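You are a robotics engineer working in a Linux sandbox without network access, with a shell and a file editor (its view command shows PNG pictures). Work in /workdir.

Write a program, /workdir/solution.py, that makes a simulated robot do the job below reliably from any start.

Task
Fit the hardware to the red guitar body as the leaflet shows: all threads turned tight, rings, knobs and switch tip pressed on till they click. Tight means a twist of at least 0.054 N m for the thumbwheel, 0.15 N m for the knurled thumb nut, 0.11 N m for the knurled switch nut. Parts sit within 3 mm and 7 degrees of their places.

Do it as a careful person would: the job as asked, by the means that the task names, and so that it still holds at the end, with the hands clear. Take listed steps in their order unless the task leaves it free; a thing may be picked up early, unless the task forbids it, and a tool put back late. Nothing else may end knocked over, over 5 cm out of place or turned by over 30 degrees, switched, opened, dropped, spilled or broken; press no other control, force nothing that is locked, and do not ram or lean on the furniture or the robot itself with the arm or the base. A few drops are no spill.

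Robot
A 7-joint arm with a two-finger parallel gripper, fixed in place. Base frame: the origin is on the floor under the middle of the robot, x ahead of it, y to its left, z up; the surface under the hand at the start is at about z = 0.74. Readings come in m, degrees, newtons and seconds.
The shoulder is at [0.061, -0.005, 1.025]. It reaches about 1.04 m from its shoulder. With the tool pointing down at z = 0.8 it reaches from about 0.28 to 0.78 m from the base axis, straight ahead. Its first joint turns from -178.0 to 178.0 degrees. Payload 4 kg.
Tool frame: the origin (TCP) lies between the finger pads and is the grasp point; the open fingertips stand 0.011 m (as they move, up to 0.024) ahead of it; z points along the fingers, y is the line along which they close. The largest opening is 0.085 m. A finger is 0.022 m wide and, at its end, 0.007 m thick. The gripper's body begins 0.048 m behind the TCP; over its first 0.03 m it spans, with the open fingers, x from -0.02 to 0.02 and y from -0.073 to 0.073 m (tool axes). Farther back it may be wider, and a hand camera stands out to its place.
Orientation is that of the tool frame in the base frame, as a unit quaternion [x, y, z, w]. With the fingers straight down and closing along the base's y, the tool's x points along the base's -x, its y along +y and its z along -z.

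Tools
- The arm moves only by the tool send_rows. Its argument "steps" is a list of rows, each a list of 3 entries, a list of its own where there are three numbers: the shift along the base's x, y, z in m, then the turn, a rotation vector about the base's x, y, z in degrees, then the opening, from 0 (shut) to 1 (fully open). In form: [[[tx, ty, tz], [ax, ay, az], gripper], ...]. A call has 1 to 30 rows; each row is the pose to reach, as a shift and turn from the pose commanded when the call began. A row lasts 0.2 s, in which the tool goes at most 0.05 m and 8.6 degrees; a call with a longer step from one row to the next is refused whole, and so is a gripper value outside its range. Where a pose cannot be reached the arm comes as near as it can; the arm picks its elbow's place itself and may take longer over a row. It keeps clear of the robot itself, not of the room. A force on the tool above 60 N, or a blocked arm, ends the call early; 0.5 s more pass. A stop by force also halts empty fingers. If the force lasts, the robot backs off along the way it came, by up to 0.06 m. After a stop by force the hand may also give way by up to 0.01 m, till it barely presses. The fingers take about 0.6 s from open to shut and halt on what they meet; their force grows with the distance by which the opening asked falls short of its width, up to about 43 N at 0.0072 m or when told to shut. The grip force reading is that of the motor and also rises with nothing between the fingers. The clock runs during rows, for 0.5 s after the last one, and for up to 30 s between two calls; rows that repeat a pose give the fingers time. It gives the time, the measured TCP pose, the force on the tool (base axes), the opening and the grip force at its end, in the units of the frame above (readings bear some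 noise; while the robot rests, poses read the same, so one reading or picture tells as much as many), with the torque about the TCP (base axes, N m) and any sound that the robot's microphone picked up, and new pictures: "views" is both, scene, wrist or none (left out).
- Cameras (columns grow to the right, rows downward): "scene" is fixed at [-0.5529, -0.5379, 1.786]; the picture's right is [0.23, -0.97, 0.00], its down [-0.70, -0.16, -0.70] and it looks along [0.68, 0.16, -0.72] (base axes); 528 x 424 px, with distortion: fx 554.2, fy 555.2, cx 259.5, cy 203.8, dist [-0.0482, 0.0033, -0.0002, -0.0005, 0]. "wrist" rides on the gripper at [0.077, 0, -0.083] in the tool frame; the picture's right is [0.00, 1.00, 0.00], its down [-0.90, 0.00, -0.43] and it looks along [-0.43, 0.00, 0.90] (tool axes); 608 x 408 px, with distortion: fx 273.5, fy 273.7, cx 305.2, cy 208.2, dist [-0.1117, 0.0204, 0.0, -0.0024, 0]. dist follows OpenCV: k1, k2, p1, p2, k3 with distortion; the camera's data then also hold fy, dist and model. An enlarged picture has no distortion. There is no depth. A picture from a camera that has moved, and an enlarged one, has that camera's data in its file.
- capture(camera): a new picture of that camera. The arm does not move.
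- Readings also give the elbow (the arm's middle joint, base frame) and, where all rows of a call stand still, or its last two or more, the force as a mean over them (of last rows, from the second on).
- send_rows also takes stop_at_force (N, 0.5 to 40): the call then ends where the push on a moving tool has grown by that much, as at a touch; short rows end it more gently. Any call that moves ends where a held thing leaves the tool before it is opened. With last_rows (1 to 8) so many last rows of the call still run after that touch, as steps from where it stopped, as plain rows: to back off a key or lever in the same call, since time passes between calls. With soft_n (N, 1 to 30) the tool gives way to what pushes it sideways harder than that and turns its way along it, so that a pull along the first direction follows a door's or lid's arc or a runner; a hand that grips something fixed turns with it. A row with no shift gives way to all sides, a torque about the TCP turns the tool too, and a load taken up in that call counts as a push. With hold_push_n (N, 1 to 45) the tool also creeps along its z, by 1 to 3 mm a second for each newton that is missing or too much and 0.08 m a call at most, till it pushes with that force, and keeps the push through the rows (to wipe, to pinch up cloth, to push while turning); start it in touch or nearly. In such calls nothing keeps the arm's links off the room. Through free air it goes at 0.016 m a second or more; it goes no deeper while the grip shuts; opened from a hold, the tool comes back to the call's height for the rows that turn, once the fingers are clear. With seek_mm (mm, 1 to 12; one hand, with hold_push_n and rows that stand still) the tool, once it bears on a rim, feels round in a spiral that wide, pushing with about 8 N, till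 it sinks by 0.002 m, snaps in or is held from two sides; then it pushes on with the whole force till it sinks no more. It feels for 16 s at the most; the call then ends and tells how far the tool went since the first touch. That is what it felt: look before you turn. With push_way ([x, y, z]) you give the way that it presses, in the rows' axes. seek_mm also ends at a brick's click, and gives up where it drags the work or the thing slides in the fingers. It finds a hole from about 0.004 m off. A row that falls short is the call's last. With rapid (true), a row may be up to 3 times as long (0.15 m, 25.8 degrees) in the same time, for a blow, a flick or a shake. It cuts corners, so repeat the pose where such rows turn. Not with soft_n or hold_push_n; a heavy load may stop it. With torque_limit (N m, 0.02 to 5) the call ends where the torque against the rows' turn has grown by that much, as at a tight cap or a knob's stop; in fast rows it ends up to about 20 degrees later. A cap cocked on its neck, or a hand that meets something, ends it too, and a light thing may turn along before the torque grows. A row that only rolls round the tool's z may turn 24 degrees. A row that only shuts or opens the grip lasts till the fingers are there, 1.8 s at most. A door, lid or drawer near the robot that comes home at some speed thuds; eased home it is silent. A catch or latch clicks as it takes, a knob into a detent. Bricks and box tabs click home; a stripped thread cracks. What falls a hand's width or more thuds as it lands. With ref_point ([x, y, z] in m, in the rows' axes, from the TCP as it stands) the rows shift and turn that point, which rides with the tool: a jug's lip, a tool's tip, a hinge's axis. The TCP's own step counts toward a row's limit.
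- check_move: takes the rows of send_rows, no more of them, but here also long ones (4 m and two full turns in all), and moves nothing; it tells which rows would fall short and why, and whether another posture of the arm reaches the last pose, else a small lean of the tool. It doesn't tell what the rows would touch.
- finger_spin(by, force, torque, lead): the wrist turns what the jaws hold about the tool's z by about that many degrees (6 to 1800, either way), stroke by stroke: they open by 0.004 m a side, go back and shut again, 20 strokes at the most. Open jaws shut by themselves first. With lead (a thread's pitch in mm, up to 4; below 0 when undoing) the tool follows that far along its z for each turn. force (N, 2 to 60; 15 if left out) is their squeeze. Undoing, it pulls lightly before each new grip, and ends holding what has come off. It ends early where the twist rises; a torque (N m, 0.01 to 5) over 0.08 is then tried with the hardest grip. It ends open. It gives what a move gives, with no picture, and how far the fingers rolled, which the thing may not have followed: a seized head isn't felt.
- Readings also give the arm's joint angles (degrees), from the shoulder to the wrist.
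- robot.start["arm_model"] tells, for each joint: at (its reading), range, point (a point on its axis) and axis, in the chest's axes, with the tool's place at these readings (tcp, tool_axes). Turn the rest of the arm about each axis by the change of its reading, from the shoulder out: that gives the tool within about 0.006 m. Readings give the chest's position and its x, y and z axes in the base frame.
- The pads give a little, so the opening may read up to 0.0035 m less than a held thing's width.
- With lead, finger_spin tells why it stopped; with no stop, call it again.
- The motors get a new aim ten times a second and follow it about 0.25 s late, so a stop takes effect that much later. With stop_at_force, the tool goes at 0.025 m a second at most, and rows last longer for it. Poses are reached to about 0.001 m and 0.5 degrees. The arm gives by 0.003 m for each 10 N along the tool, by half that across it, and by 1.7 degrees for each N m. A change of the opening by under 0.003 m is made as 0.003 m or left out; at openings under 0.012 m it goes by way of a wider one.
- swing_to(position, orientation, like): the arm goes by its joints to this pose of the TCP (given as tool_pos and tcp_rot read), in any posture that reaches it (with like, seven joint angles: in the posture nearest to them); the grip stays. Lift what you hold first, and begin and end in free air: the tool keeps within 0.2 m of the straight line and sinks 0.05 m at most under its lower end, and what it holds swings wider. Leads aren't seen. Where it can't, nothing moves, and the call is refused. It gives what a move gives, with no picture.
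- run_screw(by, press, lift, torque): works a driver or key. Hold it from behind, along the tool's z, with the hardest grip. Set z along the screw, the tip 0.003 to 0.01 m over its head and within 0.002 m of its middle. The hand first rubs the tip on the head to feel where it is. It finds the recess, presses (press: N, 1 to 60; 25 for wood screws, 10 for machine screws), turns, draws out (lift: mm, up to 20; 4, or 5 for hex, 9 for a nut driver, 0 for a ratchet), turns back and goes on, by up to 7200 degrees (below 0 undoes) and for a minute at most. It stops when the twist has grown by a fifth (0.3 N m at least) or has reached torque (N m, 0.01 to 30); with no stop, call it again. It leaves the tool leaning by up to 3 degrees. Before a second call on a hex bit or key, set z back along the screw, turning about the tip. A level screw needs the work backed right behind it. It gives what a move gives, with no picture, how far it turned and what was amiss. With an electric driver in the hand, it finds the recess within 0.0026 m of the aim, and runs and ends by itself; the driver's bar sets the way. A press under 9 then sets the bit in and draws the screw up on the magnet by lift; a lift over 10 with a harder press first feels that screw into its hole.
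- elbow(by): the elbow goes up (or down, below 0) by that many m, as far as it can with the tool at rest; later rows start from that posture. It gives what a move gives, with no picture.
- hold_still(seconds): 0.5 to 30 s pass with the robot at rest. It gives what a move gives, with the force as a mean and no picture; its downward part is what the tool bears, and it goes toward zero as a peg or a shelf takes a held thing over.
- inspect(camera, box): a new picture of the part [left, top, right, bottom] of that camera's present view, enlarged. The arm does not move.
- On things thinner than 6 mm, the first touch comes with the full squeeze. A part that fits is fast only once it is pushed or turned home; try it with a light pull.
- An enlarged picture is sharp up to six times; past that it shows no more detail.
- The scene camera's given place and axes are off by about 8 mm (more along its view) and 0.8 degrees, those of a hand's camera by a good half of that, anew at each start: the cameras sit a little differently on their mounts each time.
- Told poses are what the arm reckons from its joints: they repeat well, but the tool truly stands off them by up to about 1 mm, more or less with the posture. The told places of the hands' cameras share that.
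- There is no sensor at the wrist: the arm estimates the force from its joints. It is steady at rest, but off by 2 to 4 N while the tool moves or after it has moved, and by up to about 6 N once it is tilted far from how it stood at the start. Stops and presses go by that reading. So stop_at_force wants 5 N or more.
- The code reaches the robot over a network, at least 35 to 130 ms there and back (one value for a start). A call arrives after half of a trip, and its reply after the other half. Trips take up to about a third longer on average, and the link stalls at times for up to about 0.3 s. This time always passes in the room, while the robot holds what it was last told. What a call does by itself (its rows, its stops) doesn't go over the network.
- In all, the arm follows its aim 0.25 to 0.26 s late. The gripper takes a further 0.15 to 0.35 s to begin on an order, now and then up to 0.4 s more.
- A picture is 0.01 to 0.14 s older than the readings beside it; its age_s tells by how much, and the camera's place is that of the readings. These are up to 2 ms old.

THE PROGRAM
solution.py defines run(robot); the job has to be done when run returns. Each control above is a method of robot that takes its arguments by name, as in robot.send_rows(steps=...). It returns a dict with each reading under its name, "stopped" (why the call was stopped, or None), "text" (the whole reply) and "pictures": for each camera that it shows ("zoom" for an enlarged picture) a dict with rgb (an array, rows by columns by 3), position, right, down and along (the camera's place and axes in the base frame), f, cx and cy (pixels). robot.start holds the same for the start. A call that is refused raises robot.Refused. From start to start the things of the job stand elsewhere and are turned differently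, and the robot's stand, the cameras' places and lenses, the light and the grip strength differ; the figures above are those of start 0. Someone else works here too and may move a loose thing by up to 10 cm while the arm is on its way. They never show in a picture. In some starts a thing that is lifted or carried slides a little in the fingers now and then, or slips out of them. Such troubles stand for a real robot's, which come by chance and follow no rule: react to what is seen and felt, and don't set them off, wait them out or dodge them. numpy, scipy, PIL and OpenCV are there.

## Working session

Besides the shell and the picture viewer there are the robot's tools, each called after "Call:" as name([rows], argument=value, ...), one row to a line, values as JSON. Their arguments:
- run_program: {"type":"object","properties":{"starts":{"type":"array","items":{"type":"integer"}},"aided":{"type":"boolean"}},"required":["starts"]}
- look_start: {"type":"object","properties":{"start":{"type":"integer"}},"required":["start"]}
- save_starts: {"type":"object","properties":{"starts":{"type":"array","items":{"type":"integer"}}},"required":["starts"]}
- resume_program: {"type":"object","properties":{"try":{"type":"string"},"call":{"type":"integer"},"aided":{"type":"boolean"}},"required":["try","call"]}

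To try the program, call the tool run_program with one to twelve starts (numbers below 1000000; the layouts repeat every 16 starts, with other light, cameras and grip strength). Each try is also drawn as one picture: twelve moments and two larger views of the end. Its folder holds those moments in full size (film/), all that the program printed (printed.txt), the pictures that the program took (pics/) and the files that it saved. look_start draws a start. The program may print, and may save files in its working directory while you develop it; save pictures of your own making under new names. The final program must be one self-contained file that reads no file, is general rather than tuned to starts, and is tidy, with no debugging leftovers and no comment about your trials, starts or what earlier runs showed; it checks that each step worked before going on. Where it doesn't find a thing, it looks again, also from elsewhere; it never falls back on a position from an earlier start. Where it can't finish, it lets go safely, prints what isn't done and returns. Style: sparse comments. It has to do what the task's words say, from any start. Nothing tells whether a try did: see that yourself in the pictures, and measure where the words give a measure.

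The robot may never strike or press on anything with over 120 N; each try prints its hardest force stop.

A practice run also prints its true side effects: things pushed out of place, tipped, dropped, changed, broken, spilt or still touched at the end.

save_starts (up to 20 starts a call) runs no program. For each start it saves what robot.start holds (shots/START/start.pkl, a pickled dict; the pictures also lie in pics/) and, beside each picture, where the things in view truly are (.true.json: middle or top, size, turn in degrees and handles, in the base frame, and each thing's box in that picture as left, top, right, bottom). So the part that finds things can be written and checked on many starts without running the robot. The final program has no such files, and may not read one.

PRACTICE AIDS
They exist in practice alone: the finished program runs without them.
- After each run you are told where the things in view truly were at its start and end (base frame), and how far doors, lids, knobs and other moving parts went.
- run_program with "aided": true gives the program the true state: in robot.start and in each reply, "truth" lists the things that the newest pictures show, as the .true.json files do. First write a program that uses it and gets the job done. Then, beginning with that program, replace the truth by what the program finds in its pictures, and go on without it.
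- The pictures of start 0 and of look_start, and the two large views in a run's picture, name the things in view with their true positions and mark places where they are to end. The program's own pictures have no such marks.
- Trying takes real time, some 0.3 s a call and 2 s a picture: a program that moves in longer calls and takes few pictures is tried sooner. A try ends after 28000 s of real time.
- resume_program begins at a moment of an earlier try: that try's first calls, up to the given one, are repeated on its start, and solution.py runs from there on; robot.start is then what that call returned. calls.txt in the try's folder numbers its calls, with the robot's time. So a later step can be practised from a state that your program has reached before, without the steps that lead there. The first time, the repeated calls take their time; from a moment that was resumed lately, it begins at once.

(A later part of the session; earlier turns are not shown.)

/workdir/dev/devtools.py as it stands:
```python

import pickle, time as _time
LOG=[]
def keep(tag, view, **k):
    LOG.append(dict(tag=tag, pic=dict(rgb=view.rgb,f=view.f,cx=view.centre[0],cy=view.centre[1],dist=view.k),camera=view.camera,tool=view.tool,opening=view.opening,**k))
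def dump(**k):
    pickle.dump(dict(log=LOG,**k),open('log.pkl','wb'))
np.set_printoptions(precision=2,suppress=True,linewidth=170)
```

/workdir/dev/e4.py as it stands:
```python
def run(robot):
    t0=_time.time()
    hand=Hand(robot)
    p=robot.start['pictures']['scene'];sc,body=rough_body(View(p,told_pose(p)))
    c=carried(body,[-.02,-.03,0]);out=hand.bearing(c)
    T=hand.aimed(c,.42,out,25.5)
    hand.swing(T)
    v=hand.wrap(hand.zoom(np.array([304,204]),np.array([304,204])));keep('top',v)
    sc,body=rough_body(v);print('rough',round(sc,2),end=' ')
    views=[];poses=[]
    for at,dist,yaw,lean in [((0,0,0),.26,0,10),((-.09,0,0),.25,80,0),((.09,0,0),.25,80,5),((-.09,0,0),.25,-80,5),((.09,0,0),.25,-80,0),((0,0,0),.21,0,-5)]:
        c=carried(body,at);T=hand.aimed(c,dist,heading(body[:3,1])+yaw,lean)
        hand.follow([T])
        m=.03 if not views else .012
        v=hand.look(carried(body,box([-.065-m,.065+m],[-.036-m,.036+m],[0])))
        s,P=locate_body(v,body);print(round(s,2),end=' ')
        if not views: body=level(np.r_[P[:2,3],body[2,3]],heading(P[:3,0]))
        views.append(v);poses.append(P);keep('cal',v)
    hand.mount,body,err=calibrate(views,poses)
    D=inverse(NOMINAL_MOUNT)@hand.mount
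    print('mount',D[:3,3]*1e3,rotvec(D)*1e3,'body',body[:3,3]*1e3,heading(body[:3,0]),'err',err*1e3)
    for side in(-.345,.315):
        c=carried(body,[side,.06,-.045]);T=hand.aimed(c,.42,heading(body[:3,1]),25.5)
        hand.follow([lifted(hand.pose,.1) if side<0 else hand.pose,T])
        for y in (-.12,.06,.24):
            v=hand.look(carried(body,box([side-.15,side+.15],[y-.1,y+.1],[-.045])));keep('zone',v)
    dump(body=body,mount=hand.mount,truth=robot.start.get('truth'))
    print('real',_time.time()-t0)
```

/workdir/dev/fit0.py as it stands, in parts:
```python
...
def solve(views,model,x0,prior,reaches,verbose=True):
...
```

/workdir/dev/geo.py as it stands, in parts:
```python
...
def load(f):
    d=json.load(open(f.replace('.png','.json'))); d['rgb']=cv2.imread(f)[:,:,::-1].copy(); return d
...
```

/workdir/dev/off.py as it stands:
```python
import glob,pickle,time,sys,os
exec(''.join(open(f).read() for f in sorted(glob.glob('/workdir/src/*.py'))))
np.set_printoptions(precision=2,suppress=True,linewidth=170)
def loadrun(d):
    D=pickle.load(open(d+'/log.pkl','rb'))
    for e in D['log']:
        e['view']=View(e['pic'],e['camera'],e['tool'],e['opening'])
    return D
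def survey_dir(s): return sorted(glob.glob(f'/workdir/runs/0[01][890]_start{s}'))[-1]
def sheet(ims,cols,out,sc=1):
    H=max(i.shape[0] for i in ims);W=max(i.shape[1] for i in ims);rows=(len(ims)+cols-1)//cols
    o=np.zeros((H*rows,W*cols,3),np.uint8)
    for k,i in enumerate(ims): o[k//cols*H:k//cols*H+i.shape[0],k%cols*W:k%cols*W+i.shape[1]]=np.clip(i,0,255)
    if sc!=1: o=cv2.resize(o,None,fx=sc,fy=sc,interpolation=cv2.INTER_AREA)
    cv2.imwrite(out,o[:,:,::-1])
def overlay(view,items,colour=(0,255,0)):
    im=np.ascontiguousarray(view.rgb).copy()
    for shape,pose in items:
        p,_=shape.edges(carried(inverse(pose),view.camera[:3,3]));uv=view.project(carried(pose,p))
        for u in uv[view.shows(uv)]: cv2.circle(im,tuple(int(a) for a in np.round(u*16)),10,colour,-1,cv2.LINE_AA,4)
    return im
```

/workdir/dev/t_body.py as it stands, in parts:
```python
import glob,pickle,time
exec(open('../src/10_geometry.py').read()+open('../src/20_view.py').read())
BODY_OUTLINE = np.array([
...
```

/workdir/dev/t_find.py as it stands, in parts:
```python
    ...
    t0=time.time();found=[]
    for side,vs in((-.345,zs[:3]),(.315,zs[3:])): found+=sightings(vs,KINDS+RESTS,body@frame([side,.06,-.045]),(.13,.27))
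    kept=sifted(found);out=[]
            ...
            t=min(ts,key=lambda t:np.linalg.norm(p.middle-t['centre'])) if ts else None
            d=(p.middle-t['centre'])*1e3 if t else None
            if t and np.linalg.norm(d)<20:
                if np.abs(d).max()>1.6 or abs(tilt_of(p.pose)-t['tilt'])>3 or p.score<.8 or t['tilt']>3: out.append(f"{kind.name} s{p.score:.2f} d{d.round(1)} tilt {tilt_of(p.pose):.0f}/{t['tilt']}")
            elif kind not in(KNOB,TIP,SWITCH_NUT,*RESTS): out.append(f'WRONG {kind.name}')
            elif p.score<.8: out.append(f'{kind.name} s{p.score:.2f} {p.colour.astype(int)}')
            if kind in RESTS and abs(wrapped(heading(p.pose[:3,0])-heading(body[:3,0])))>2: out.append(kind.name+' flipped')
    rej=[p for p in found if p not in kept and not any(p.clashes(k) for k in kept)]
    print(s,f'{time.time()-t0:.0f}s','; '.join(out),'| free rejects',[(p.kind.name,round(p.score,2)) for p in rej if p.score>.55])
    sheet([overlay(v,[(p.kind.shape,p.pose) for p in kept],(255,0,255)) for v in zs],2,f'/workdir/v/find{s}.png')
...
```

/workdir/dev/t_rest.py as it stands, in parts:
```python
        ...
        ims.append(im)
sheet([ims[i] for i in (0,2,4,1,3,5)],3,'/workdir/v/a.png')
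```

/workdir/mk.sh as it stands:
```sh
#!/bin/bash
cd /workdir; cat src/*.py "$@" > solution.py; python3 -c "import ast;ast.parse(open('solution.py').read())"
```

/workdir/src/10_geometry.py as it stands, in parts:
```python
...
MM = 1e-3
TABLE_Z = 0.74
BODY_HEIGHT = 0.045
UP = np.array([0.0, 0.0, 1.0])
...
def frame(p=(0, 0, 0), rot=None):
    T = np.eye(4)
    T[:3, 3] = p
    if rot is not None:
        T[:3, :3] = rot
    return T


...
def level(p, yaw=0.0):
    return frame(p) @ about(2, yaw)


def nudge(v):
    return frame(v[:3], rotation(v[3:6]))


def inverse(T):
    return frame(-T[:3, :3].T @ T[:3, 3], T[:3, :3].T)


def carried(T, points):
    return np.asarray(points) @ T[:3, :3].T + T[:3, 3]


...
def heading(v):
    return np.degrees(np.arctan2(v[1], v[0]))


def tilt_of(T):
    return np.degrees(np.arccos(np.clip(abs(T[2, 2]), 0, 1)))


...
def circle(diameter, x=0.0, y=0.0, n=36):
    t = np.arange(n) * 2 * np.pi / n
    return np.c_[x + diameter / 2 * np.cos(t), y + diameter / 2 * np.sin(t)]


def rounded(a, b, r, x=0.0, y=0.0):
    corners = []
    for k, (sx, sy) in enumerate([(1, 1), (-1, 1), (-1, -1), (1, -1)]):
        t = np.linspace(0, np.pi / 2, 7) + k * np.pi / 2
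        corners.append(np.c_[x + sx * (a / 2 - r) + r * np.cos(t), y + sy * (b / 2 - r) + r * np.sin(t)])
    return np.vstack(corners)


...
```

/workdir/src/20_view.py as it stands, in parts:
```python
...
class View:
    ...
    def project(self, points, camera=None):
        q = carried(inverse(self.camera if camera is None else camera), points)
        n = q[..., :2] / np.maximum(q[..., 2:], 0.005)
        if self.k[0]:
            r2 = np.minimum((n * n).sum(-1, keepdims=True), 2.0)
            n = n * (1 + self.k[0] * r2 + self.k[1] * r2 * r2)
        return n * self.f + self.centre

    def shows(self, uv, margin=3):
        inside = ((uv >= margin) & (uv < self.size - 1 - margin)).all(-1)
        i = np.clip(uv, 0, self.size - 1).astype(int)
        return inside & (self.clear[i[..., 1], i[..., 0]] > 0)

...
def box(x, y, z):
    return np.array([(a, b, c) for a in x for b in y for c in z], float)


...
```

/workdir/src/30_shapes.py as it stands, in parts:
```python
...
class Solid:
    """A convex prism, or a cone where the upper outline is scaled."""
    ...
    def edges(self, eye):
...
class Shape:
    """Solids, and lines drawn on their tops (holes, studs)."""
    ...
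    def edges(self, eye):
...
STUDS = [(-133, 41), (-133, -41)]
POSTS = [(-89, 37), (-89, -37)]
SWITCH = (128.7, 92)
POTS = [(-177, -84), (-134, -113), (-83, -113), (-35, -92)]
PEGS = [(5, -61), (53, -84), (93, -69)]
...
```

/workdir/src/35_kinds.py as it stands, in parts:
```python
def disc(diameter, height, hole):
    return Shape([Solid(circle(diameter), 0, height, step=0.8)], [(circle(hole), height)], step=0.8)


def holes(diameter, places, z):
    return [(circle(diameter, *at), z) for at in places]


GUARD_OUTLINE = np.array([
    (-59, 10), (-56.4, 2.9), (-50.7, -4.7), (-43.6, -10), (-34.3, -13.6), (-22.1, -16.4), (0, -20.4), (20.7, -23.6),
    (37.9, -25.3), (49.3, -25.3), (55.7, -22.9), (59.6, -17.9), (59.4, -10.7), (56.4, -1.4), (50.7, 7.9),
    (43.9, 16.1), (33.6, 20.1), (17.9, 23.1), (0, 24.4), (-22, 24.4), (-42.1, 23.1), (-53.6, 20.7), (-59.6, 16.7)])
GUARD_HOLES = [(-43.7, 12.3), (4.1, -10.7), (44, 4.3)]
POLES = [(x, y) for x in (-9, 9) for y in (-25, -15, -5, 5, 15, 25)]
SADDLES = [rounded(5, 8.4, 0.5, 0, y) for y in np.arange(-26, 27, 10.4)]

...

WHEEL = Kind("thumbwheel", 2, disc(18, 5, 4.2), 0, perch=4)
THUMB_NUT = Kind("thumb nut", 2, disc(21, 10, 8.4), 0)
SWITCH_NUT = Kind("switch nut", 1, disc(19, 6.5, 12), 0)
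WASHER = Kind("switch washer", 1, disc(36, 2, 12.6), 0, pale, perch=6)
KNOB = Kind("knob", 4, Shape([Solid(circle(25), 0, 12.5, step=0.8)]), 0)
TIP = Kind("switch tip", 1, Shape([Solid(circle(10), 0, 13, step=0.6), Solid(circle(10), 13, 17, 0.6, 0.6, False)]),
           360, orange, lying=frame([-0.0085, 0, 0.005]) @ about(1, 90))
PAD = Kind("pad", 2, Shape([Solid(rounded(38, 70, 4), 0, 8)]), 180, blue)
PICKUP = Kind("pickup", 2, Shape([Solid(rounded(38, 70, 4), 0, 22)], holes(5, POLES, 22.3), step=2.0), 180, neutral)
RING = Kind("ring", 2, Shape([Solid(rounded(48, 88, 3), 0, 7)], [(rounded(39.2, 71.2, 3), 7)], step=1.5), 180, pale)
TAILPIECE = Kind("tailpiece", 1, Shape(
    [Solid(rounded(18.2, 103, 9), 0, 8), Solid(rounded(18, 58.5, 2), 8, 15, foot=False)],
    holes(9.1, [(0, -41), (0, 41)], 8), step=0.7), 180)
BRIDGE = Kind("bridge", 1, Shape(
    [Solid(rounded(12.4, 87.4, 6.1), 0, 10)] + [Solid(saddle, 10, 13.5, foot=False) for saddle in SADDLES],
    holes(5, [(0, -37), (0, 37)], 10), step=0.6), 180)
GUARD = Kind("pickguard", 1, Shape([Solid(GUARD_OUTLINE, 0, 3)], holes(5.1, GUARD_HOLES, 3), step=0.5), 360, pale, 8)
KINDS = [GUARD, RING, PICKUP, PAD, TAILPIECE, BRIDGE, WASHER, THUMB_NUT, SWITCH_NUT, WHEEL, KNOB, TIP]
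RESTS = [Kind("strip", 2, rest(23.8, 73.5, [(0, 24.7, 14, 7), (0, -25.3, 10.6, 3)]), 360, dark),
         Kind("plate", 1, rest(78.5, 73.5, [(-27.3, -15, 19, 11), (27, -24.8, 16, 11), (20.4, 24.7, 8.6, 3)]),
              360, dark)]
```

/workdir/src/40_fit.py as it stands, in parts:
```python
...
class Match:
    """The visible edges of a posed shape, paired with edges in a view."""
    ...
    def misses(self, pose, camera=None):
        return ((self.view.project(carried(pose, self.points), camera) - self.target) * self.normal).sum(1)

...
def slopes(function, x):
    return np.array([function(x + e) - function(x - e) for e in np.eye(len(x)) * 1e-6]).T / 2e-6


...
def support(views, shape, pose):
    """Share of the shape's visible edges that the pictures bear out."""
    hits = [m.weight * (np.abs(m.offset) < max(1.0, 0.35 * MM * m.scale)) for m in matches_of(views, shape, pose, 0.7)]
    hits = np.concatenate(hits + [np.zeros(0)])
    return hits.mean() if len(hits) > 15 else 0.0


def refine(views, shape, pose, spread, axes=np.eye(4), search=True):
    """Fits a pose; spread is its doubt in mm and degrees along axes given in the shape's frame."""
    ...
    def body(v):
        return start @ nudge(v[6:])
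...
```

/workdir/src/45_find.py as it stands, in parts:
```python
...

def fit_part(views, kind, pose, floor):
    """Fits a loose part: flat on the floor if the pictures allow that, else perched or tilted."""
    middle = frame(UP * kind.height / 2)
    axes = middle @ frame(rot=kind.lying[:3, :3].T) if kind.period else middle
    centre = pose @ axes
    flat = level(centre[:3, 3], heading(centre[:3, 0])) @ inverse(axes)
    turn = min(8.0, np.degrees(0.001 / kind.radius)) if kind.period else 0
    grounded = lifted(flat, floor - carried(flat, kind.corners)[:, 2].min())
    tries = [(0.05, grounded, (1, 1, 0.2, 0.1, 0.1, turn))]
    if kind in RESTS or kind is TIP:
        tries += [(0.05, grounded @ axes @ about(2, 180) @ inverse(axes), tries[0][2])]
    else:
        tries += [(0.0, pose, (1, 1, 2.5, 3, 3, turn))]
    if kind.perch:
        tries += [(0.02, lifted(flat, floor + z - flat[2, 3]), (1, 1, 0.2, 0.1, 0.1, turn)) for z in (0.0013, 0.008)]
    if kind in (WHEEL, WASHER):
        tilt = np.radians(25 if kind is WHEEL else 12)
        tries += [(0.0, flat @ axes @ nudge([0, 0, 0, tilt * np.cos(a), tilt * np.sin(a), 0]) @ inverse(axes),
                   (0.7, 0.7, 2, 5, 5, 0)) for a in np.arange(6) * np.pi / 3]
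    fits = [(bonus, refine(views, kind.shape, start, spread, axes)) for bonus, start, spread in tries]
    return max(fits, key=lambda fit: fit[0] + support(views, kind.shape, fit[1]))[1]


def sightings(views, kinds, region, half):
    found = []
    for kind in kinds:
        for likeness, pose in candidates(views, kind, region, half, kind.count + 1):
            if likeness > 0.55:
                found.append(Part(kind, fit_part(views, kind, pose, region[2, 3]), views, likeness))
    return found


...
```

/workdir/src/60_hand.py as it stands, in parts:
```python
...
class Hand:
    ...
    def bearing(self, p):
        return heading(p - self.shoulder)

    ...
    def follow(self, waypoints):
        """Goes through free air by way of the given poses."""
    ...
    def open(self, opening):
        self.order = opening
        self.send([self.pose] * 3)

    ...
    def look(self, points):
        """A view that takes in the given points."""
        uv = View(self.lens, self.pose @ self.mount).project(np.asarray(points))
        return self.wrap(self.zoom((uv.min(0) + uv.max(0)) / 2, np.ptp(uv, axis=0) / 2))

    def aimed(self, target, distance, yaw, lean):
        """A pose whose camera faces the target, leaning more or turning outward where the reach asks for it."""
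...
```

```bash
cd /workdir && python3 - <<'EOF'
import pickle,numpy as np
L=pickle.load(open('v/find9.pkl','rb'))
items=[]
seen={}
for n,P,c,s in L:
    if n in('strip','plate'): continue
    items.append((n,P.round(5).tolist()))
src=open('dev/e4.py').read()
a=src.index("    for side in(-.345")
src=src[:a]+'''    items=%r
    K={k.name:k for k in KINDS}
    todo=[]
    for n,P in items:
        P=np.array(P);c=carried(P,[0,0,K[n].height/2])
        if np.linalg.norm((c-hand.shoulder)[:2])<.72 or n in('tailpiece','bridge','pickguard'): todo.append((n,P,c,K[n].radius+.008))
    for n,ats in(('stud',STUDS),('post',POSTS),('switch',[SWITCH]),('pot',POTS),('peg',PEGS)):
        for at in ats: todo.append((n,body@frame(np.r_[at,0]*MM),carried(body,np.r_[at,10]*MM),.02))
    todo.sort(key=lambda t:carried(inverse(body),t[2])[0])
    for i,(n,P,c,r) in enumerate(todo):
        for yaw,lean in ((-80,-10),(0,15),(80,-10))[::1 if i%%2 else -1]:
            T=hand.aimed(c,.24 if r>.03 else .215,hand.bearing(c)+yaw,lean)
            try: hand.follow([T])
            except Setback as e: print(n,e);continue
            keep('close',hand.look(c+box([-r,r],[-r,r],[0])*.8),name=n,pose=P,idx=i)
    dump(body=body,mount=hand.mount,truth=robot.start.get('truth'))
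    print('real',_time.time()-t0,len(todo))
'''%items
open('dev/e6.py','w').write(src)
for n,P in items: print(n,np.array(P)[:3,3].round(3))
EOF
./mk.sh dev/devtools.py dev/e6.py; python3 - <<'EOF'
exec(open('/workdir/dev/off.py').read())
D=pickle.load(open(survey_dir(9)+'/log.pkl','rb'))
for n,P,c,s in pickle.load(open('/workdir/v/find9.pkl','rb')): print(n,(carried(inverse(D['body']),P[:3,3])*1e3).round(),end='; ')
EOF
```

```text
thumbwheel [ 0.585 -0.116  0.738]
switch washer [ 0.139 -0.622  0.748]
thumbwheel [ 0.606 -0.067  0.741]
ring [ 0.169 -0.566  0.736]
thumb nut [ 0.439 -0.116  0.74 ]
thumb nut [0.58  0.014 0.74 ]
ring [ 0.558 -0.17   0.739]
pickguard [ 0.259 -0.674  0.748]
knob [ 0.024 -0.59   0.733]
switch nut [ 0.114 -0.442  0.74 ]
knob [ 0.707 -0.149  0.74 ]
knob [ 0.293 -0.788  0.74 ]
pickup [ 0.527 -0.04   0.734]
knob [ 0.628 -0.243  0.731]
pad [ 0.451 -0.067  0.751]
pad [ 0.082 -0.46   0.744]
bridge [ 0.722 -0.249  0.74 ]
pickup [ 0.005 -0.503  0.739]
tailpiece [ 0.758 -0.348  0.74 ]
switch tip [ 0.224 -0.625  0.745]
thumbwheel [-352.  -28.  -47.]; switch washer [320.  15. -37.]; thumbwheel [-402.  -48.  -44.]; ring [259.  -4. -49.]; thumb nut [-249. -132.  -45.]; thumb nut [-441. -124.  -45.]; ring [-295.   -9.  -46.]; pickguard [273. 137. -37.]; knob [379. -90. -52.]; switch nut [ 211. -130.  -45.]; knob [-416.   81.  -45.]; knob [329. 241. -45.]; pickup [-365. -123.  -51.]; knob [-294.   92.  -54.]; strip [-351.  -20.  -45.]; pad [-293. -158.  -34.]; pad [ 246. -141.  -41.]; strip [-401.  -20.  -45.]; bridge [-356.  163.  -45.]; plate [348.  30. -44.]; pickup [ 331. -165.  -46.]; tailpiece [-311.  258.  -45.]; switch tip [262.  77. -40.]; 
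```

Call:
run_program(starts=[9])

```text
start 9: the program ran to its end; ended at 307 s after 201 calls; force stops 0; side effects: none; picture: runs/012_start9/film.png
truly, at the start (base frame, m): pickup pad middle [0.08, -0.46, 0.744], turned -138.0 degrees; silver pickup middle [0.005, -0.504, 0.751], turned 101.0 degrees; pickup pad middle [0.448, -0.064, 0.744], turned -134.0 degrees; black pickup middle [0.529, -0.042, 0.751], turned -55.0 degrees; guitar bridge middle [0.723, -0.249, 0.747], turned -46.0 degrees; tailpiece middle [0.759, -0.349, 0.747], turned -122.0 degrees; switch washer middle [0.139, -0.623, 0.749], turned -135.0 degrees; pickguard middle [0.259, -0.675, 0.749], turned -141.0 degrees; pickup ring middle [0.169, -0.567, 0.743], turned 41.0 degrees; pickup ring middle [0.558, -0.17, 0.743], turned 72.0 degrees; thumbwheel middle [0.586, -0.117, 0.744], turned -127.0 degrees; knurled thumb nut middle [0.58, 0.015, 0.745], turned -99.0 degrees; thumbwheel middle [0.607, -0.07, 0.751], turned -135.0 degrees; knurled thumb nut middle [0.438, -0.116, 0.745], turned -48.0 degrees; gold knob middle [0.025, -0.591, 0.747], turned 152.0 degrees; gold knob middle [0.629, -0.241, 0.747], turned 114.0 degrees
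truly, at the end (base frame, m): pickup pad middle [0.08, -0.46, 0.744], turned -138.0 degrees; silver pickup middle [0.005, -0.504, 0.751], turned 101.0 degrees; pickup pad middle [0.448, -0.064, 0.744], turned -134.0 degrees; black pickup middle [0.529, -0.042, 0.751], turned -55.0 degrees; guitar bridge middle [0.723, -0.249, 0.747], turned -46.0 degrees; tailpiece middle [0.759, -0.349, 0.747], turned -122.0 degrees; switch washer middle [0.139, -0.623, 0.749], turned -135.0 degrees; pickguard middle [0.259, -0.675, 0.749], turned -141.0 degrees; pickup ring middle [0.169, -0.567, 0.743], turned 41.0 degrees; pickup ring middle [0.558, -0.17, 0.743], turned 72.0 degrees; thumbwheel middle [0.586, -0.117, 0.744], turned -127.0 degrees; knurled thumb nut middle [0.58, 0.015, 0.745], turned -99.0 degrees; thumbwheel middle [0.607, -0.07, 0.751], turned -135.0 degrees; knurled thumb nut middle [0.438, -0.116, 0.745], turned -48.0 degrees; gold knob middle [0.025, -0.591, 0.747], turned 152.0 degrees; gold knob middle [0.629, -0.241, 0.747], turned 114.0 degrees
rough 0.83 0.98 0.95 0.93 0.92 0.93 0.94 mount [ 1.11  1.8  -3.06] [-2.1  -5.41  4.04] body [ 355.34 -385.11  785.  ] -135.0607095654994 err 0.09847820245837369
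real 207.47602128982544 31
```

```bash
cd /workdir && cat > dev/t_dims.py <<'EOF'
exec(open('/workdir/dev/off.py').read())
D=loadrun('/workdir/runs/012_start9');body=D['body']
G={}
for e in D['log']:
    if e['tag']=='close': G.setdefault(e['name'],{}).setdefault(e['idx'],[]).append(e)
def pin(d,z0,z1,top,z2): return [Solid(circle(d),z0,z1,step=.5),Solid(circle(d),z1,z2,top/d,.5,False)]
M={
'thumbwheel':(lambda p:disc(p[0],p[1],p[2]),[17.7,5,4.2],(.0013,.008)),
'thumb nut':(lambda p:disc(p[0],p[1],p[2]),[20.7,10,8.4],0),
'switch nut':(lambda p:disc(p[0],p[1],p[2]),[18.7,6.5,12],0),
'switch washer':(lambda p:disc(p[0],p[1],p[2]),[36,2,12.6],0),
'knob':(lambda p:Shape([Solid(circle(p[0]),0,p[1],p[2],step=.8)]),[25,12.5,.97],0),
'switch tip':(lambda p:Shape([Solid(circle(p[0]),0,p[1],step=.6),Solid(circle(p[0]),p[1],p[2],p[3],.6,False)]),[9,13,17,.6],0),
'pad':(lambda p:Shape([Solid(rounded(p[0],p[1],p[2]),0,p[3])]),[38,69,4,8],0),
'pickup':(lambda p:Shape([Solid(rounded(p[0],p[1],p[2]),0,p[3])],holes(p[4],[(x,y*p[6]) for x in(-p[5],p[5]) for y in np.arange(-2.5,3)],p[3]+p[7]),step=1),[38,70,4,22,5,9,10,.3],0),
'ring':(lambda p:Shape([Solid(rounded(p[0],p[1],p[2]),0,p[3])],[(rounded(p[4],p[5],p[6]),p[3])],step=1.5),[48,88,3,7,39.2,71.2,3],0),
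'tailpiece':(lambda p:Shape([Solid(rounded(p[0],p[1],p[0]/2-.1),0,p[2]),Solid(rounded(p[3],p[4],2),p[2],p[5],foot=False)],holes(p[6],[(0,-p[7]),(0,p[7])],p[2]),step=.7),[18.2,103,8,18,58.5,15,9.1,41],0),
'bridge':(lambda p:Shape([Solid(rounded(p[0],p[1],p[0]/2-.1),0,p[2])]+[Solid(rounded(p[3],p[4],.5,0,y*p[5]),p[2],p[6],foot=False) for y in np.arange(-2.5,3)],holes(p[7],[(0,-p[8]),(0,p[8])],p[2]),step=.6),[12.4,87.4,10,5,8.4,10.4,13.5,5,37],0),
'pickguard':(lambda p:Shape([Solid(GUARD_OUTLINE*p[:2]+p[2:4],0,p[4])],holes(p[5],[GUARD_HOLES[0],(p[6],p[7]),(p[8],p[9])],p[4]),step=.5),[1,1,0,0,3,5.1,4.1,-10.7,44,4.3],0),
'stud':(lambda p:Shape([Solid(circle(p[0]),0,p[1],step=.6)]+pin(p[2],p[1],p[3],p[4],p[5])),[13.4,2.2,8,20.2,6,21.2],0),
'post':(lambda p:Shape([Solid(circle(p[0]),0,p[1],step=.6)]+pin(p[2],p[1],p[3],p[4],p[5])),[9.4,3.1,4,18.2,2,19.2],0),
'peg':(lambda p:Shape([Solid(circle(p[0]),0,p[1],step=.6)]+pin(p[2],p[1],p[3],p[4],p[5])),[11,7,4.2,12.2,2.6,13.2],0),
'pot':(lambda p:Shape(pin(p[0],p[1],p[2],p[3],p[4])),[6,2.5,11.4,4.2,12.3],0),
'switch':(lambda p:Shape(pin(p[0],0,p[1],p[2],p[3])+[Solid(circle(p[4]),p[3],p[5],step=.5)]+pin(p[6],p[5],p[7],p[8],p[9])),[12,8,10,9,5.8,12,3.5,20,2,21],0),
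}
FIX=('stud','post','peg','pot','switch');ims=[]
for n in sys.argv[1:] or M:
    f,p,_=M[n];p=np.array(p,float);p0=p.copy();groups=list(G[n].values());poses=[];vs=[[e['view'] for e in g] for g in groups]
    for g,v in zip(groups,vs):
        P=g[0]['pose']
        if n not in FIX and n!='switch tip':
            z=.748 if P[2,3]>.7475 and n in('switch washer','pickguard') or n=='thumbwheel' and P[2,3]>.74 else .74
            P=level(np.r_[P[:2,3],z],heading(P[:3,0]))
        poses.append(refine(v,f(p),P,(1.5,1.5,.01 if n in FIX else .7,.1,.1,1)) if n!='switch tip' else refine(v,f(p),P,(.3,1,1,5,.1,.1)))
    for it in range(7):
        sh=f(p);rows=[];rs=[];ws=[];K=len(p);N=len(poses)
        for i,(v,P) in enumerate(zip(vs,poses)):
            for view in v:
                m=Match(view,sh,P,(.9 if it<3 else .5)*MM)
                if not len(m.points): continue
                eye=carried(inverse(P),view.camera[:3,3]);pts,_=sh.edges(eye);seen=view.shows(view.project(carried(P,pts)))
                r=m.misses(P)/m.scale*1e3;J=np.zeros((len(r),K+6*N));base=m.points
                for k in range(K):
                    for d in(1e-3,-1e-3,1e-5):
                        q,_=f(p+np.eye(K)[k]*d).edges(eye)
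                        if q.shape==pts.shape and np.abs(q-pts).max()<1e-4:
                            m.points=q[seen];J[:,k]=(m.misses(P)/m.scale*1e3-r)/d;break
                m.points=base
                J[:,K+6*i:K+6*i+6]=slopes(lambda x:m.misses(P@nudge(x)),np.zeros(6))/m.scale
                rows.append(J);rs.append(r);ws.append(m.weight/(.15**2+r**2))
        J,r,w=np.vstack(rows),np.concatenate(rs),np.concatenate(ws)
        pr=np.r_[np.full(K,10.),np.tile([1,1,1e7 if n in FIX else 1,1e3,1e3,1e-2] if n!='switch tip' else [1,1,1,1e-3,1e-3,1e3],N)]
        x=-np.linalg.solve(J.T@(J*w[:,None])+np.diag(pr),J.T@(w*r));p+=x[:K]
        poses=[P@nudge(x[K+6*i:K+6*i+6]*1e-3) for i,P in enumerate(poses)]
    print(n,p.round(2).tolist(),'sup',[round(float(support(v,f(p),P)),2) for v,P in zip(vs,poses)],[(carried(inverse(body),P[:3,3])*1e3).round(2).tolist()[0 if n in FIX else 2:] for P in poses])
    ims+=[overlay(v,[(f(p),poses[0])],(255,0,255)) for v in vs[0][:2]]
sheet(ims,4 if len(ims)<17 else 6,'/workdir/v/a.png',.75 if len(ims)<17 else .5)
EOF
python3 dev/t_dims.py thumbwheel "thumb nut" "switch nut" "switch washer" knob "switch tip" pad pickup
```

```text
thumbwheel [17.8, 4.97, 4.6] sup [0.87, 0.83] [[-38.02], [-44.17]]
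thumb nut [20.82, 10.04, 8.64] sup [0.86, 0.87] [[-45.95], [-45.61]]
switch nut [18.81, 6.39, 12.63] sup [0.88] [[-45.52]]
switch washer [36.02, 2.06, 12.84] sup [0.98] [[-37.9]]
knob [24.85, 12.87, 0.99] sup [0.87, 0.86, 0.88] [[-46.07], [-46.11], [-46.06]]
switch tip [9.3, 13.7, 17.17, 0.54] sup [0.77] [[-41.78]]
pad [37.17, 69.08, 3.49, 6.98] sup [0.94, 0.95] [[-45.18], [-45.09]]
pickup [37.7, 69.62, 4.07, 20.7, 4.88, 8.99, 9.98, 0.75] sup [0.88, 0.83] [[-45.27], [-45.08]]
```

View /workdir/v/a.png

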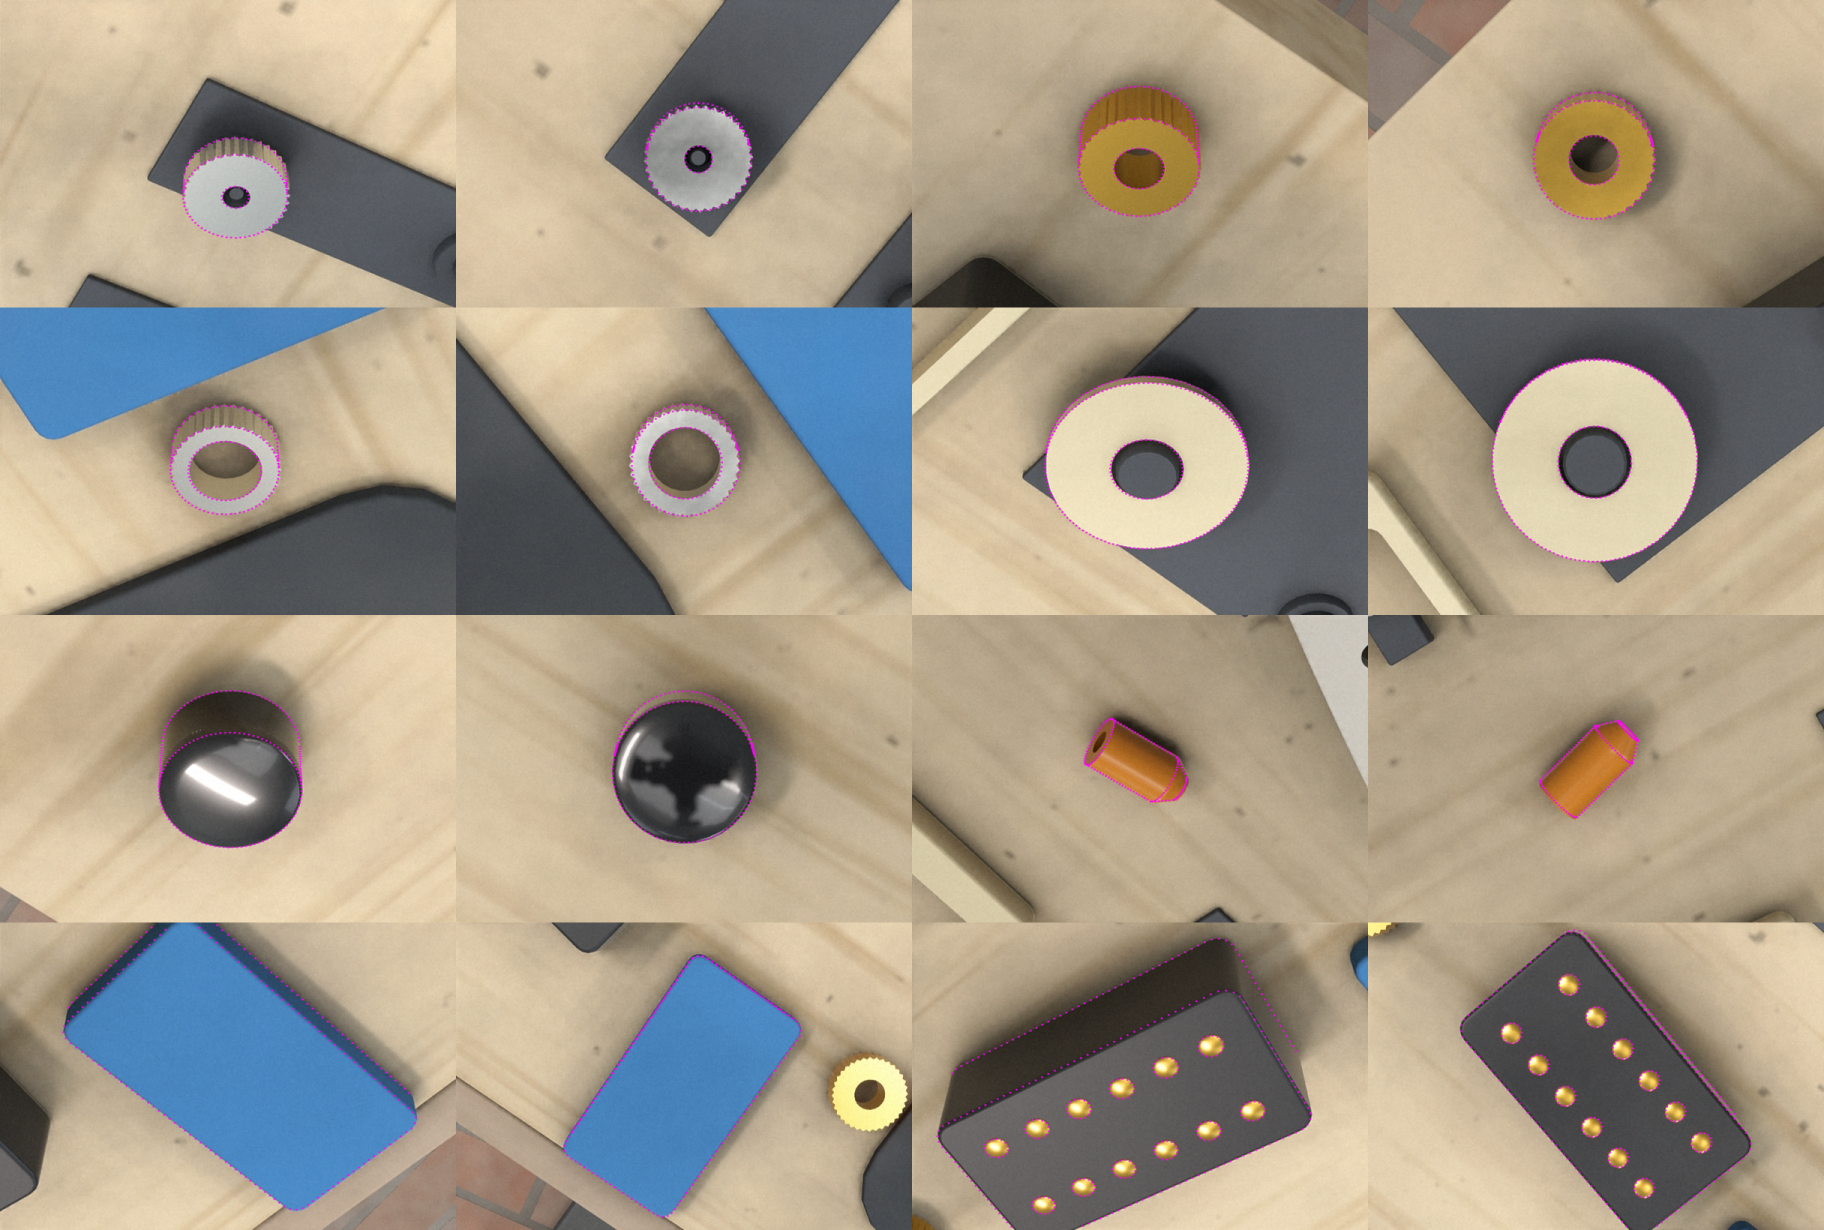

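```bash
cd /workdir && python3 dev/t_dims.py ring tailpiece bridge pickguard stud post peg pot switch; python3 -c "
import cv2;i=cv2.imread('/workdir/v/a.png');print(i.shape)"
```

```text
ring [47.53, 87.7, 3.18, 6.65, 39.2, 71.24, 3.09] sup [0.92, 0.92] [[-45.48], [-45.67]]
tailpiece [18.56, 103.04, 8.04, 18.11, 58.18, 11.89, 9.11, 41.11] sup [0.86] [[-46.99]]
bridge [11.73, 87.18, 12.4, 5.11, 8.23, 10.51, 14.7, 4.93, 37.06] sup [0.93] [[-49.07]]
pickguard [1.0, 1.0, 0.12, -0.11, 1.54, 4.96, 4.35, -10.75, 44.38, 4.32] sup [0.93] [[-36.99]]
stud [13.39, 2.26, 7.88, 19.6, 6.01, 21.19] sup [0.88, 0.88] [[-132.87, 40.83, -0.01], [-132.8, -41.24, -0.01]]
post [9.41, 3.17, 4.0, 17.9, 1.97, 19.17] sup [0.8, 0.82] [[-89.05, 36.79, -0.01], [-88.83, -37.15, -0.0]]
peg [10.52, 7.39, 4.43, 12.04, 2.64, 13.33] sup [0.89, 0.87, 0.81] [[5.0, -61.08, 0.01], [53.09, -84.15, 0.01], [93.0, -69.02, 0.01]]
pot [5.98, 2.39, 11.02, 4.24, 12.37] sup [0.89, 0.9, 0.9, 0.88] [[-176.74, -84.25, 0.0], [-133.81, -113.11, -0.0], [-82.89, -113.19, -0.0], [-34.94, -92.22, -0.01]]
switch [11.68, 7.69, 9.97, 9.05, 5.92, 12.2, 3.6, 19.97, 2.23, 21.07] sup [0.84] [[128.88, 92.07, 0.01]]
(615, 1824, 3)
```

View /workdir/v/a.png

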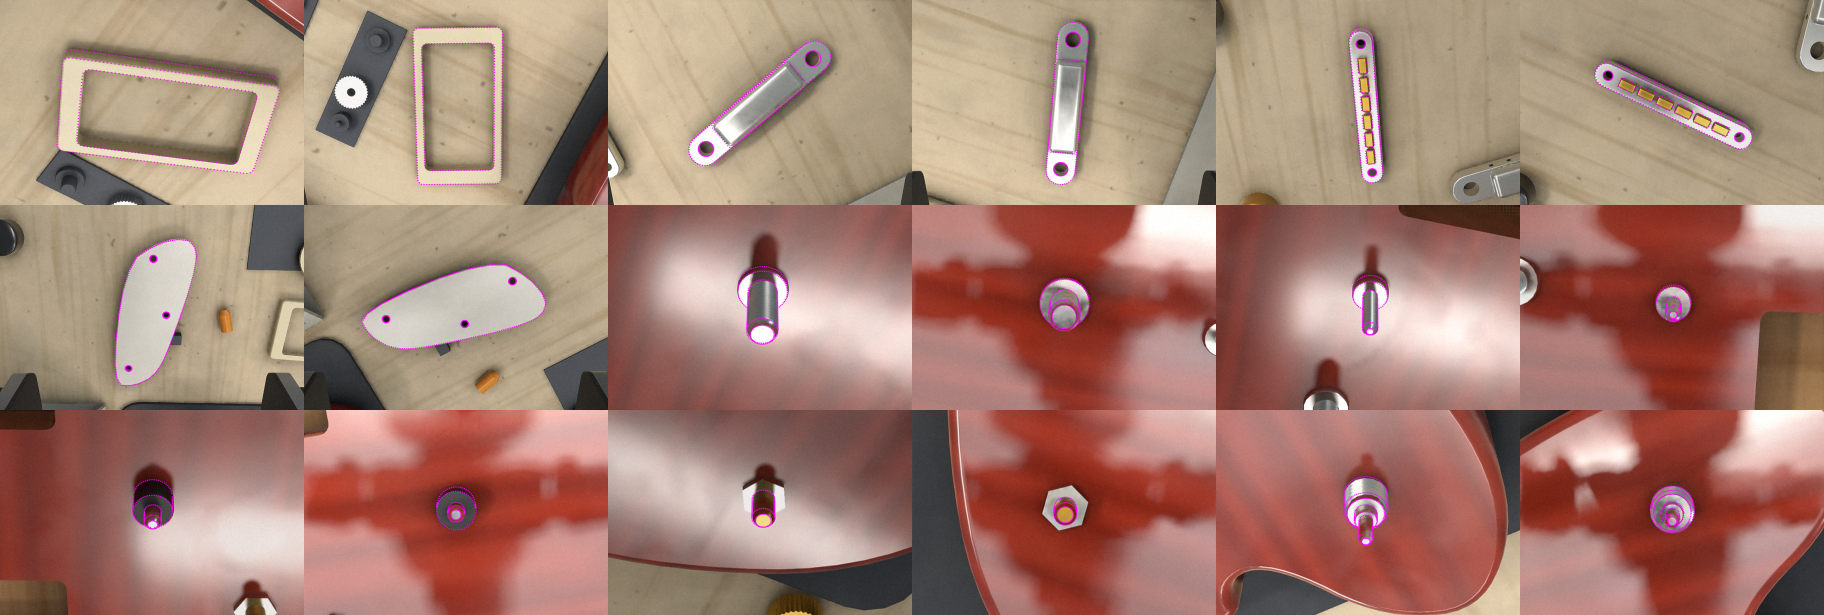

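```bash
cd /workdir && python3 - <<'EOF'
def sub(p,*pairs):
    s=open(p).read()
    for a,b in pairs:
        assert a in s,(p,a);s=s.replace(a,b)
    open(p,'w').write(s)
sub('src/10_geometry.py',('BODY_HEIGHT = 0.045','BODY_HEIGHT = 0.046'))
sub('src/30_shapes.py',('SWITCH = (128.7, 92)','SWITCH = (129, 92)'))
sub('src/35_kinds.py',('disc(18, 5, 4.2)','disc(17.8, 5, 4.6)'),('disc(21, 10, 8.4)','disc(20.8, 10, 8.6)'),('disc(19, 6.5, 12)','disc(18.8, 6.5, 12.6)'),('disc(36, 2, 12.6)','disc(36, 2, 12.8)'),
('Solid(circle(25), 0, 12.5, step=0.8)','Solid(circle(24.85), 0, 12.9, 0.99, 0.8)'),
('Solid(circle(10), 0, 13, step=0.6), Solid(circle(10), 13, 17, 0.6, 0.6, False)','Solid(circle(9.3), 0, 13.6, step=0.6), Solid(circle(9.3), 13.6, 17, 0.55, 0.6, False)'),('frame([-0.0085, 0, 0.005])','frame([-0.0085, 0, 0.0045])'),
('Solid(rounded(38, 70, 4), 0, 8)','Solid(rounded(37.2, 69.1, 3.5), 0.8, 7.8)'),
('Solid(rounded(38, 70, 4), 0, 22)], holes(5, POLES, 22.3), step=2.0','Solid(rounded(37.7, 69.6, 4), 0.7, 21.5)], holes(4.9, POLES, 22.2), step=2.0'),
('Solid(rounded(48, 88, 3), 0, 7)], [(rounded(39.2, 71.2, 3), 7)]','Solid(rounded(47.6, 87.7, 3.2), 0.3, 7)], [(rounded(39.2, 71.2, 3), 7)]'),
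('Solid(rounded(18.2, 103, 9), 0, 8), Solid(rounded(18, 58.5, 2), 8, 15, foot=False)','Solid(rounded(18.4, 103, 9.1), 0, 7.6), Solid(rounded(18, 58.2, 2), 7.6, 13, foot=False)'),('[(0, -41), (0, 41)], 8)','[(0, -41), (0, 41)], 7.6)'),
('rounded(12.4, 87.4, 6.1)','rounded(11.9, 87.2, 5.9)'),('rounded(5, 8.4, 0.5, 0, y) for y in np.arange(-26, 27, 10.4)','rounded(5.1, 8.3, 0.5, 0, y) for y in np.arange(-2.5, 3) * 10.5'),('Solid(saddle, 10, 13.5','Solid(saddle, 10, 12.8'),
('GUARD_HOLES = [(-43.7, 12.3), (4.1, -10.7), (44, 4.3)]','GUARD_HOLES = [(-43.8, 12.4), (4.2, -10.6), (44.2, 4.4)]'),('Solid(GUARD_OUTLINE, 0, 3)], holes(5.1, GUARD_HOLES, 3)','Solid(GUARD_OUTLINE, 0.6, 2.5)], holes(5, GUARD_HOLES, 2.5)'),
)
s=open('src/45_find.py').read()
a=s.index('def fit_part');b=s.index('def sightings')
s=s[:a]+'''def fit_part(views, kind, pose, floor):
    """Fits a loose part: flat on the floor if the pictures allow that, else perched or tilted."""
    lying = kind.lying if tilt_of(pose) > 60 else np.eye(4)
    axes = frame(UP * kind.height / 2, lying[:3, :3].T)
    centre = pose @ axes
    turn = min(8.0, np.degrees(0.001 / kind.radius)) if kind.period else 0
    snug = (1, 1, 0.25, 0.1, 0.1, turn)

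    def flat(z, yaw=0):
        return level(np.r_[centre[:2, 3], floor + z], heading(centre[:3, 0]) + yaw) @ lying
    tries = [(0.08, flat(0), snug)]
    if kind in RESTS or kind is TIP:
        tries += [(0.08, flat(0, 180), snug)]
    else:
        tries += [(0.0, pose, (1, 1, 2, 3, 3, turn))]
    if kind.perch:
        tries += [(0.07, flat(z), snug) for z in (0.0013, 0.008)]
    if kind in (WHEEL, WASHER):
        tilt = np.radians(25 if kind is WHEEL else 12)
        tries += [(0.0, flat(0.0045) @ axes @ nudge(tilt * np.r_[0, 0, 0, np.cos(a), np.sin(a), 0]) @ inverse(axes),
                   (0.7, 0.7, 1, 5, 5, 0)) for a in np.arange(6) * np.pi / 3]
    fits = []
    for bonus, start, spread in tries:
        fit = refine(views, kind.shape, start, spread, axes)
        sunk = max(0.0, floor - 0.001 - carried(fit, kind.corners)[:, 2].min())
        fits.append((support(views, kind.shape, fit) + bonus - 0.1 * sunk / MM, fit))
    return max(fits, key=lambda fit: fit[0])[1]


'''+s[b:]
open('src/45_find.py','w').write(s)
sub('dev/t_find.py',("body@frame([side,.06,-.045])","body@frame([side,.06,-.046])"),("d=(p.middle-t['centre'])*1e3","d=(p.middle+UP*MM-t['centre'])*1e3"),("np.abs(d).max()>1.6 or abs(tilt_of(p.pose)-t['tilt'])>3 or p.score<.8","np.abs(d).max()>2.2 or abs(tilt_of(p.pose)-t['tilt'])>3 or p.score<.72"),("elif p.score<.8","elif p.score<.72"),("round(p.score,2)","round(float(p.score),2)"),("p.score>.55]","p.score>.55 and p.kind not in RESTS]"))
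EOF
export OMP_NUM_THREADS=1 OPENBLAS_NUM_THREADS=1; (python3 dev/t_find.py 0 1 2 3 4 5 6 7 > v/o1.txt 2>&1 &  python3 dev/t_find.py 8 9 10 11 12 13 14 15 > v/o2.txt 2>&1; wait); cat v/o1.txt v/o2.txt
```

```text
0 9s switch washer s0.98 d[-1.   0.2 -4.9] tilt 0/11; thumbwheel s0.98 d[ 0.5 -0.1  0.7] tilt 13/0; thumbwheel s0.96 d[-0.1 -0.5 -2.2] tilt 9/25 | free rejects []
1 9s thumbwheel s0.99 d[-1.2  1.  -4.1] tilt 16/0; thumbwheel s0.99 d[-1.1  0.2 -3.9] tilt 12/0; knob s0.71 d[-6.7 -2.6 -0.5] tilt 0/0; knob s0.68 d[ 5.1  1.1 -0.6] tilt 0/0; knob s0.68 [132 137 133]; knob s0.68 [79 75 60]; switch tip s0.72 [226 159  66]; plate s0.68 [ 99 106 107] | free rejects []
2 9s pickup s0.62 d[ 2.3 -1.6  0.1] tilt 0/0; tailpiece s0.70 d[ 1.   0.2 -0.1] tilt 0/0; thumbwheel s0.98 d[ 0.2  1.8 -3.9] tilt 16/0; thumbwheel s0.91 d[ 0.6 -0.3 -2.5] tilt 16/31; knob s0.79 d[ 3.7 -3.   1.2] tilt 5/0; knob s0.69 [144 141 145]; knob s0.69 d[ 1.2 -4.3 -0.6] tilt 0/0 | free rejects []
3 9s pickup s0.71 d[ 1.  -1.2 -0.1] tilt 0/0; tailpiece s0.67 d[ 1.2 -0.8 -0.6] tilt 0/0; thumbwheel s0.98 d[-0.4  0.4 -4.4] tilt 16/0; thumbwheel s0.98 d[-1.5  0.4 -3.9] tilt 12/0; MISSING knob; knob s0.70 d[ 2.5 -4.1 -0.6] tilt 0/0 | free rejects []
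4 9s switch washer s0.99 d[-0.9  0.8 -4.7] tilt 0/11; thumbwheel s0.99 d[-0.4  0.3 -0.8] tilt 8/0; thumbwheel s0.98 d[-0.5 -0.5  0.9] tilt 12/0; knob s0.70 [103 100  99]; knob s0.67 d[-6.6  0.3 -0.5] tilt 0/0 | free rejects []
5 9s thumbwheel s0.98 d[-0.7  0.   1. ] tilt 12/0; thumbwheel s0.93 d[-0.6  0.  -2.6] tilt 0/10; knob s0.77 d[ 2.7 -2.2  2.3] tilt 13/0; knob s0.76 d[ 2.  -2.7  0. ] tilt 6/0; knob s0.69 [117 114 115] | free rejects []
6 9s pickup s0.72 d[-0.2 -0.7 -0.5] tilt 0/0; tailpiece s0.63 d[-0.9 -0.7 -0.4] tilt 0/0; bridge s0.67 d[ 1.  -0.4 -0.6] tilt 0/0; MISSING thumbwheel; thumbwheel s0.98 d[-0.8 -1.1 -3.3] tilt 14/0; knob s0.86 d[ 0.1 -0.3 -1.7] tilt 0/4; knob s0.72 [167 156 141]; knob s0.70 d[-3.5 -4.5 -0.6] tilt 0/0; plate s0.71 [86 86 92] | free rejects []
7 10s tailpiece s0.64 d[-0.8  0.6 -0.5] tilt 0/0; thumbwheel s0.99 d[-0.4  0.1  1.1] tilt 14/0; thumbwheel s0.99 d[-0.7  1.5 -4.3] tilt 17/0; knob s0.69 d[ 4.5 -1.  -0.5] tilt 0/0; knob s0.68 d[ 5.6 -3.2 -0.6] tilt 0/0 | free rejects []
8 9s MISSING thumb nut; thumbwheel s0.99 d[-0.8  1.6 -5.2] tilt 12/0; thumbwheel s0.92 d[ 0.1  0.7 -2.6] tilt 0/9; knob s0.84 d[ 1.   0.2 -2. ] tilt 4/0; knob s0.77 d[ 1.9  3.1 -0.4] tilt 0/0; knob s0.67 [155 159 153] | free rejects []
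9 9s thumbwheel s0.99 d[-0.6 -0.3  0.5] tilt 10/0; thumbwheel s0.98 d[-0.3  1.5 -4.5] tilt 13/0; knob s0.73 d[-0.6  1.1 -3.8] tilt 3/0 | free rejects []
10 8s MISSING tailpiece; thumbwheel s0.99 d[ 1.4 -0.3  1.6] tilt 14/0; thumbwheel s0.99 d[ 0.   0.7 -3.3] tilt 12/0; MISSING knob; knob s0.79 d[ 2.6 -2.  -0.5] tilt 0/0; switch tip s0.65 [232 155  63] | free rejects [('tailpiece', 0.6), ('thumb nut', 0.61)]
11 9s pickup s0.71 d[-1.2  0.4 -0.7] tilt 0/0; tailpiece s0.77 d[ 1.4 -2.8  1.5] tilt 4/0; bridge s0.85 d[ 0.9 -1.8  3.1] tilt 11/0; MISSING thumb nut; thumbwheel s0.97 d[ 0.5 -0.5 -3.4] tilt 14/0; thumbwheel s0.97 d[ 0.9 -1.6  2. ] tilt 14/0; knob s0.72 d[ 2.2  0.3 -0.4] tilt 0/0; knob s0.71 [ 90  97 102]; knob s0.70 d[-1.6  0.3 -0.8] tilt 0/0; knob s0.70 [75 81 82] | free rejects []
12 9s tailpiece s0.66 d[-0.5  2.  -0.4] tilt 0/0; switch washer s0.99 d[ 0.1 -0.7 -4.9] tilt 0/12; thumbwheel s0.99 d[-1.6 -0.1 -0.6] tilt 12/0; thumbwheel s0.99 d[-2.2 -0.1 -4.9] tilt 12/0; MISSING knob; knob s0.82 d[ 2.9  1.5 -0.5] tilt 0/0; knob s0.70 d[-6.4  1.2 -0.6] tilt 0/0 | free rejects []
13 9s switch washer s0.99 d[ 0.2 -0.2  1.2] tilt 11/13; thumbwheel s0.99 d[-0.7  0.3 -3.9] tilt 13/0; thumbwheel s0.98 d[-1.3 -0.6 -3.2] tilt 11/0; knob s0.66 d[ 3.3 -0.8 -0.6] tilt 0/0; knob s0.65 [105  91  74]; knob s0.63 d[ 7.5 -4.2 -0.6] tilt 0/0 | free rejects []
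14 10s switch washer s0.99 d[-0.3 -0.3 -3.5] tilt 0/12; MISSING thumb nut; thumbwheel s0.98 d[-0.6  1.3 -4.4] tilt 16/0; thumbwheel s0.98 d[-0.8  0.8 -3.6] tilt 14/0; knob s0.73 d[ 0.8 -2.3 -0.6] tilt 0/0; knob s0.72 d[-4.1  3.6 -0.6] tilt 0/0; knob s0.70 [92 94 95]; strip s0.68 [ 92 101 113] | free rejects [('bridge', 0.55)]
15 10s tailpiece s0.68 d[ 1.   1.4 -0.5] tilt 0/0; thumbwheel s0.98 d[-0.7  1.2 -3.8] tilt 12/0; thumbwheel s0.98 d[0.1 0.7 2.4] tilt 10/0; plate s0.64 [85 87 92] | free rejects []
```

```bash
cd /workdir && cat > dev/t_v.py <<'EOF'
exec(open('/workdir/dev/off.py').read())
D=loadrun('/workdir/runs/012_start9')
ims=[e['view'].rgb for e in D['log'] if e.get('name') in('tailpiece',)][:2]+[cv2.imread(f'/workdir/runs/005_start1/pics/{n}_zoom.png')[:,:,::-1] for n in('041','048')]
sheet(ims,2,'/workdir/v/a.png')
EOF
python3 dev/t_v.py
```

```text
(no output)
```

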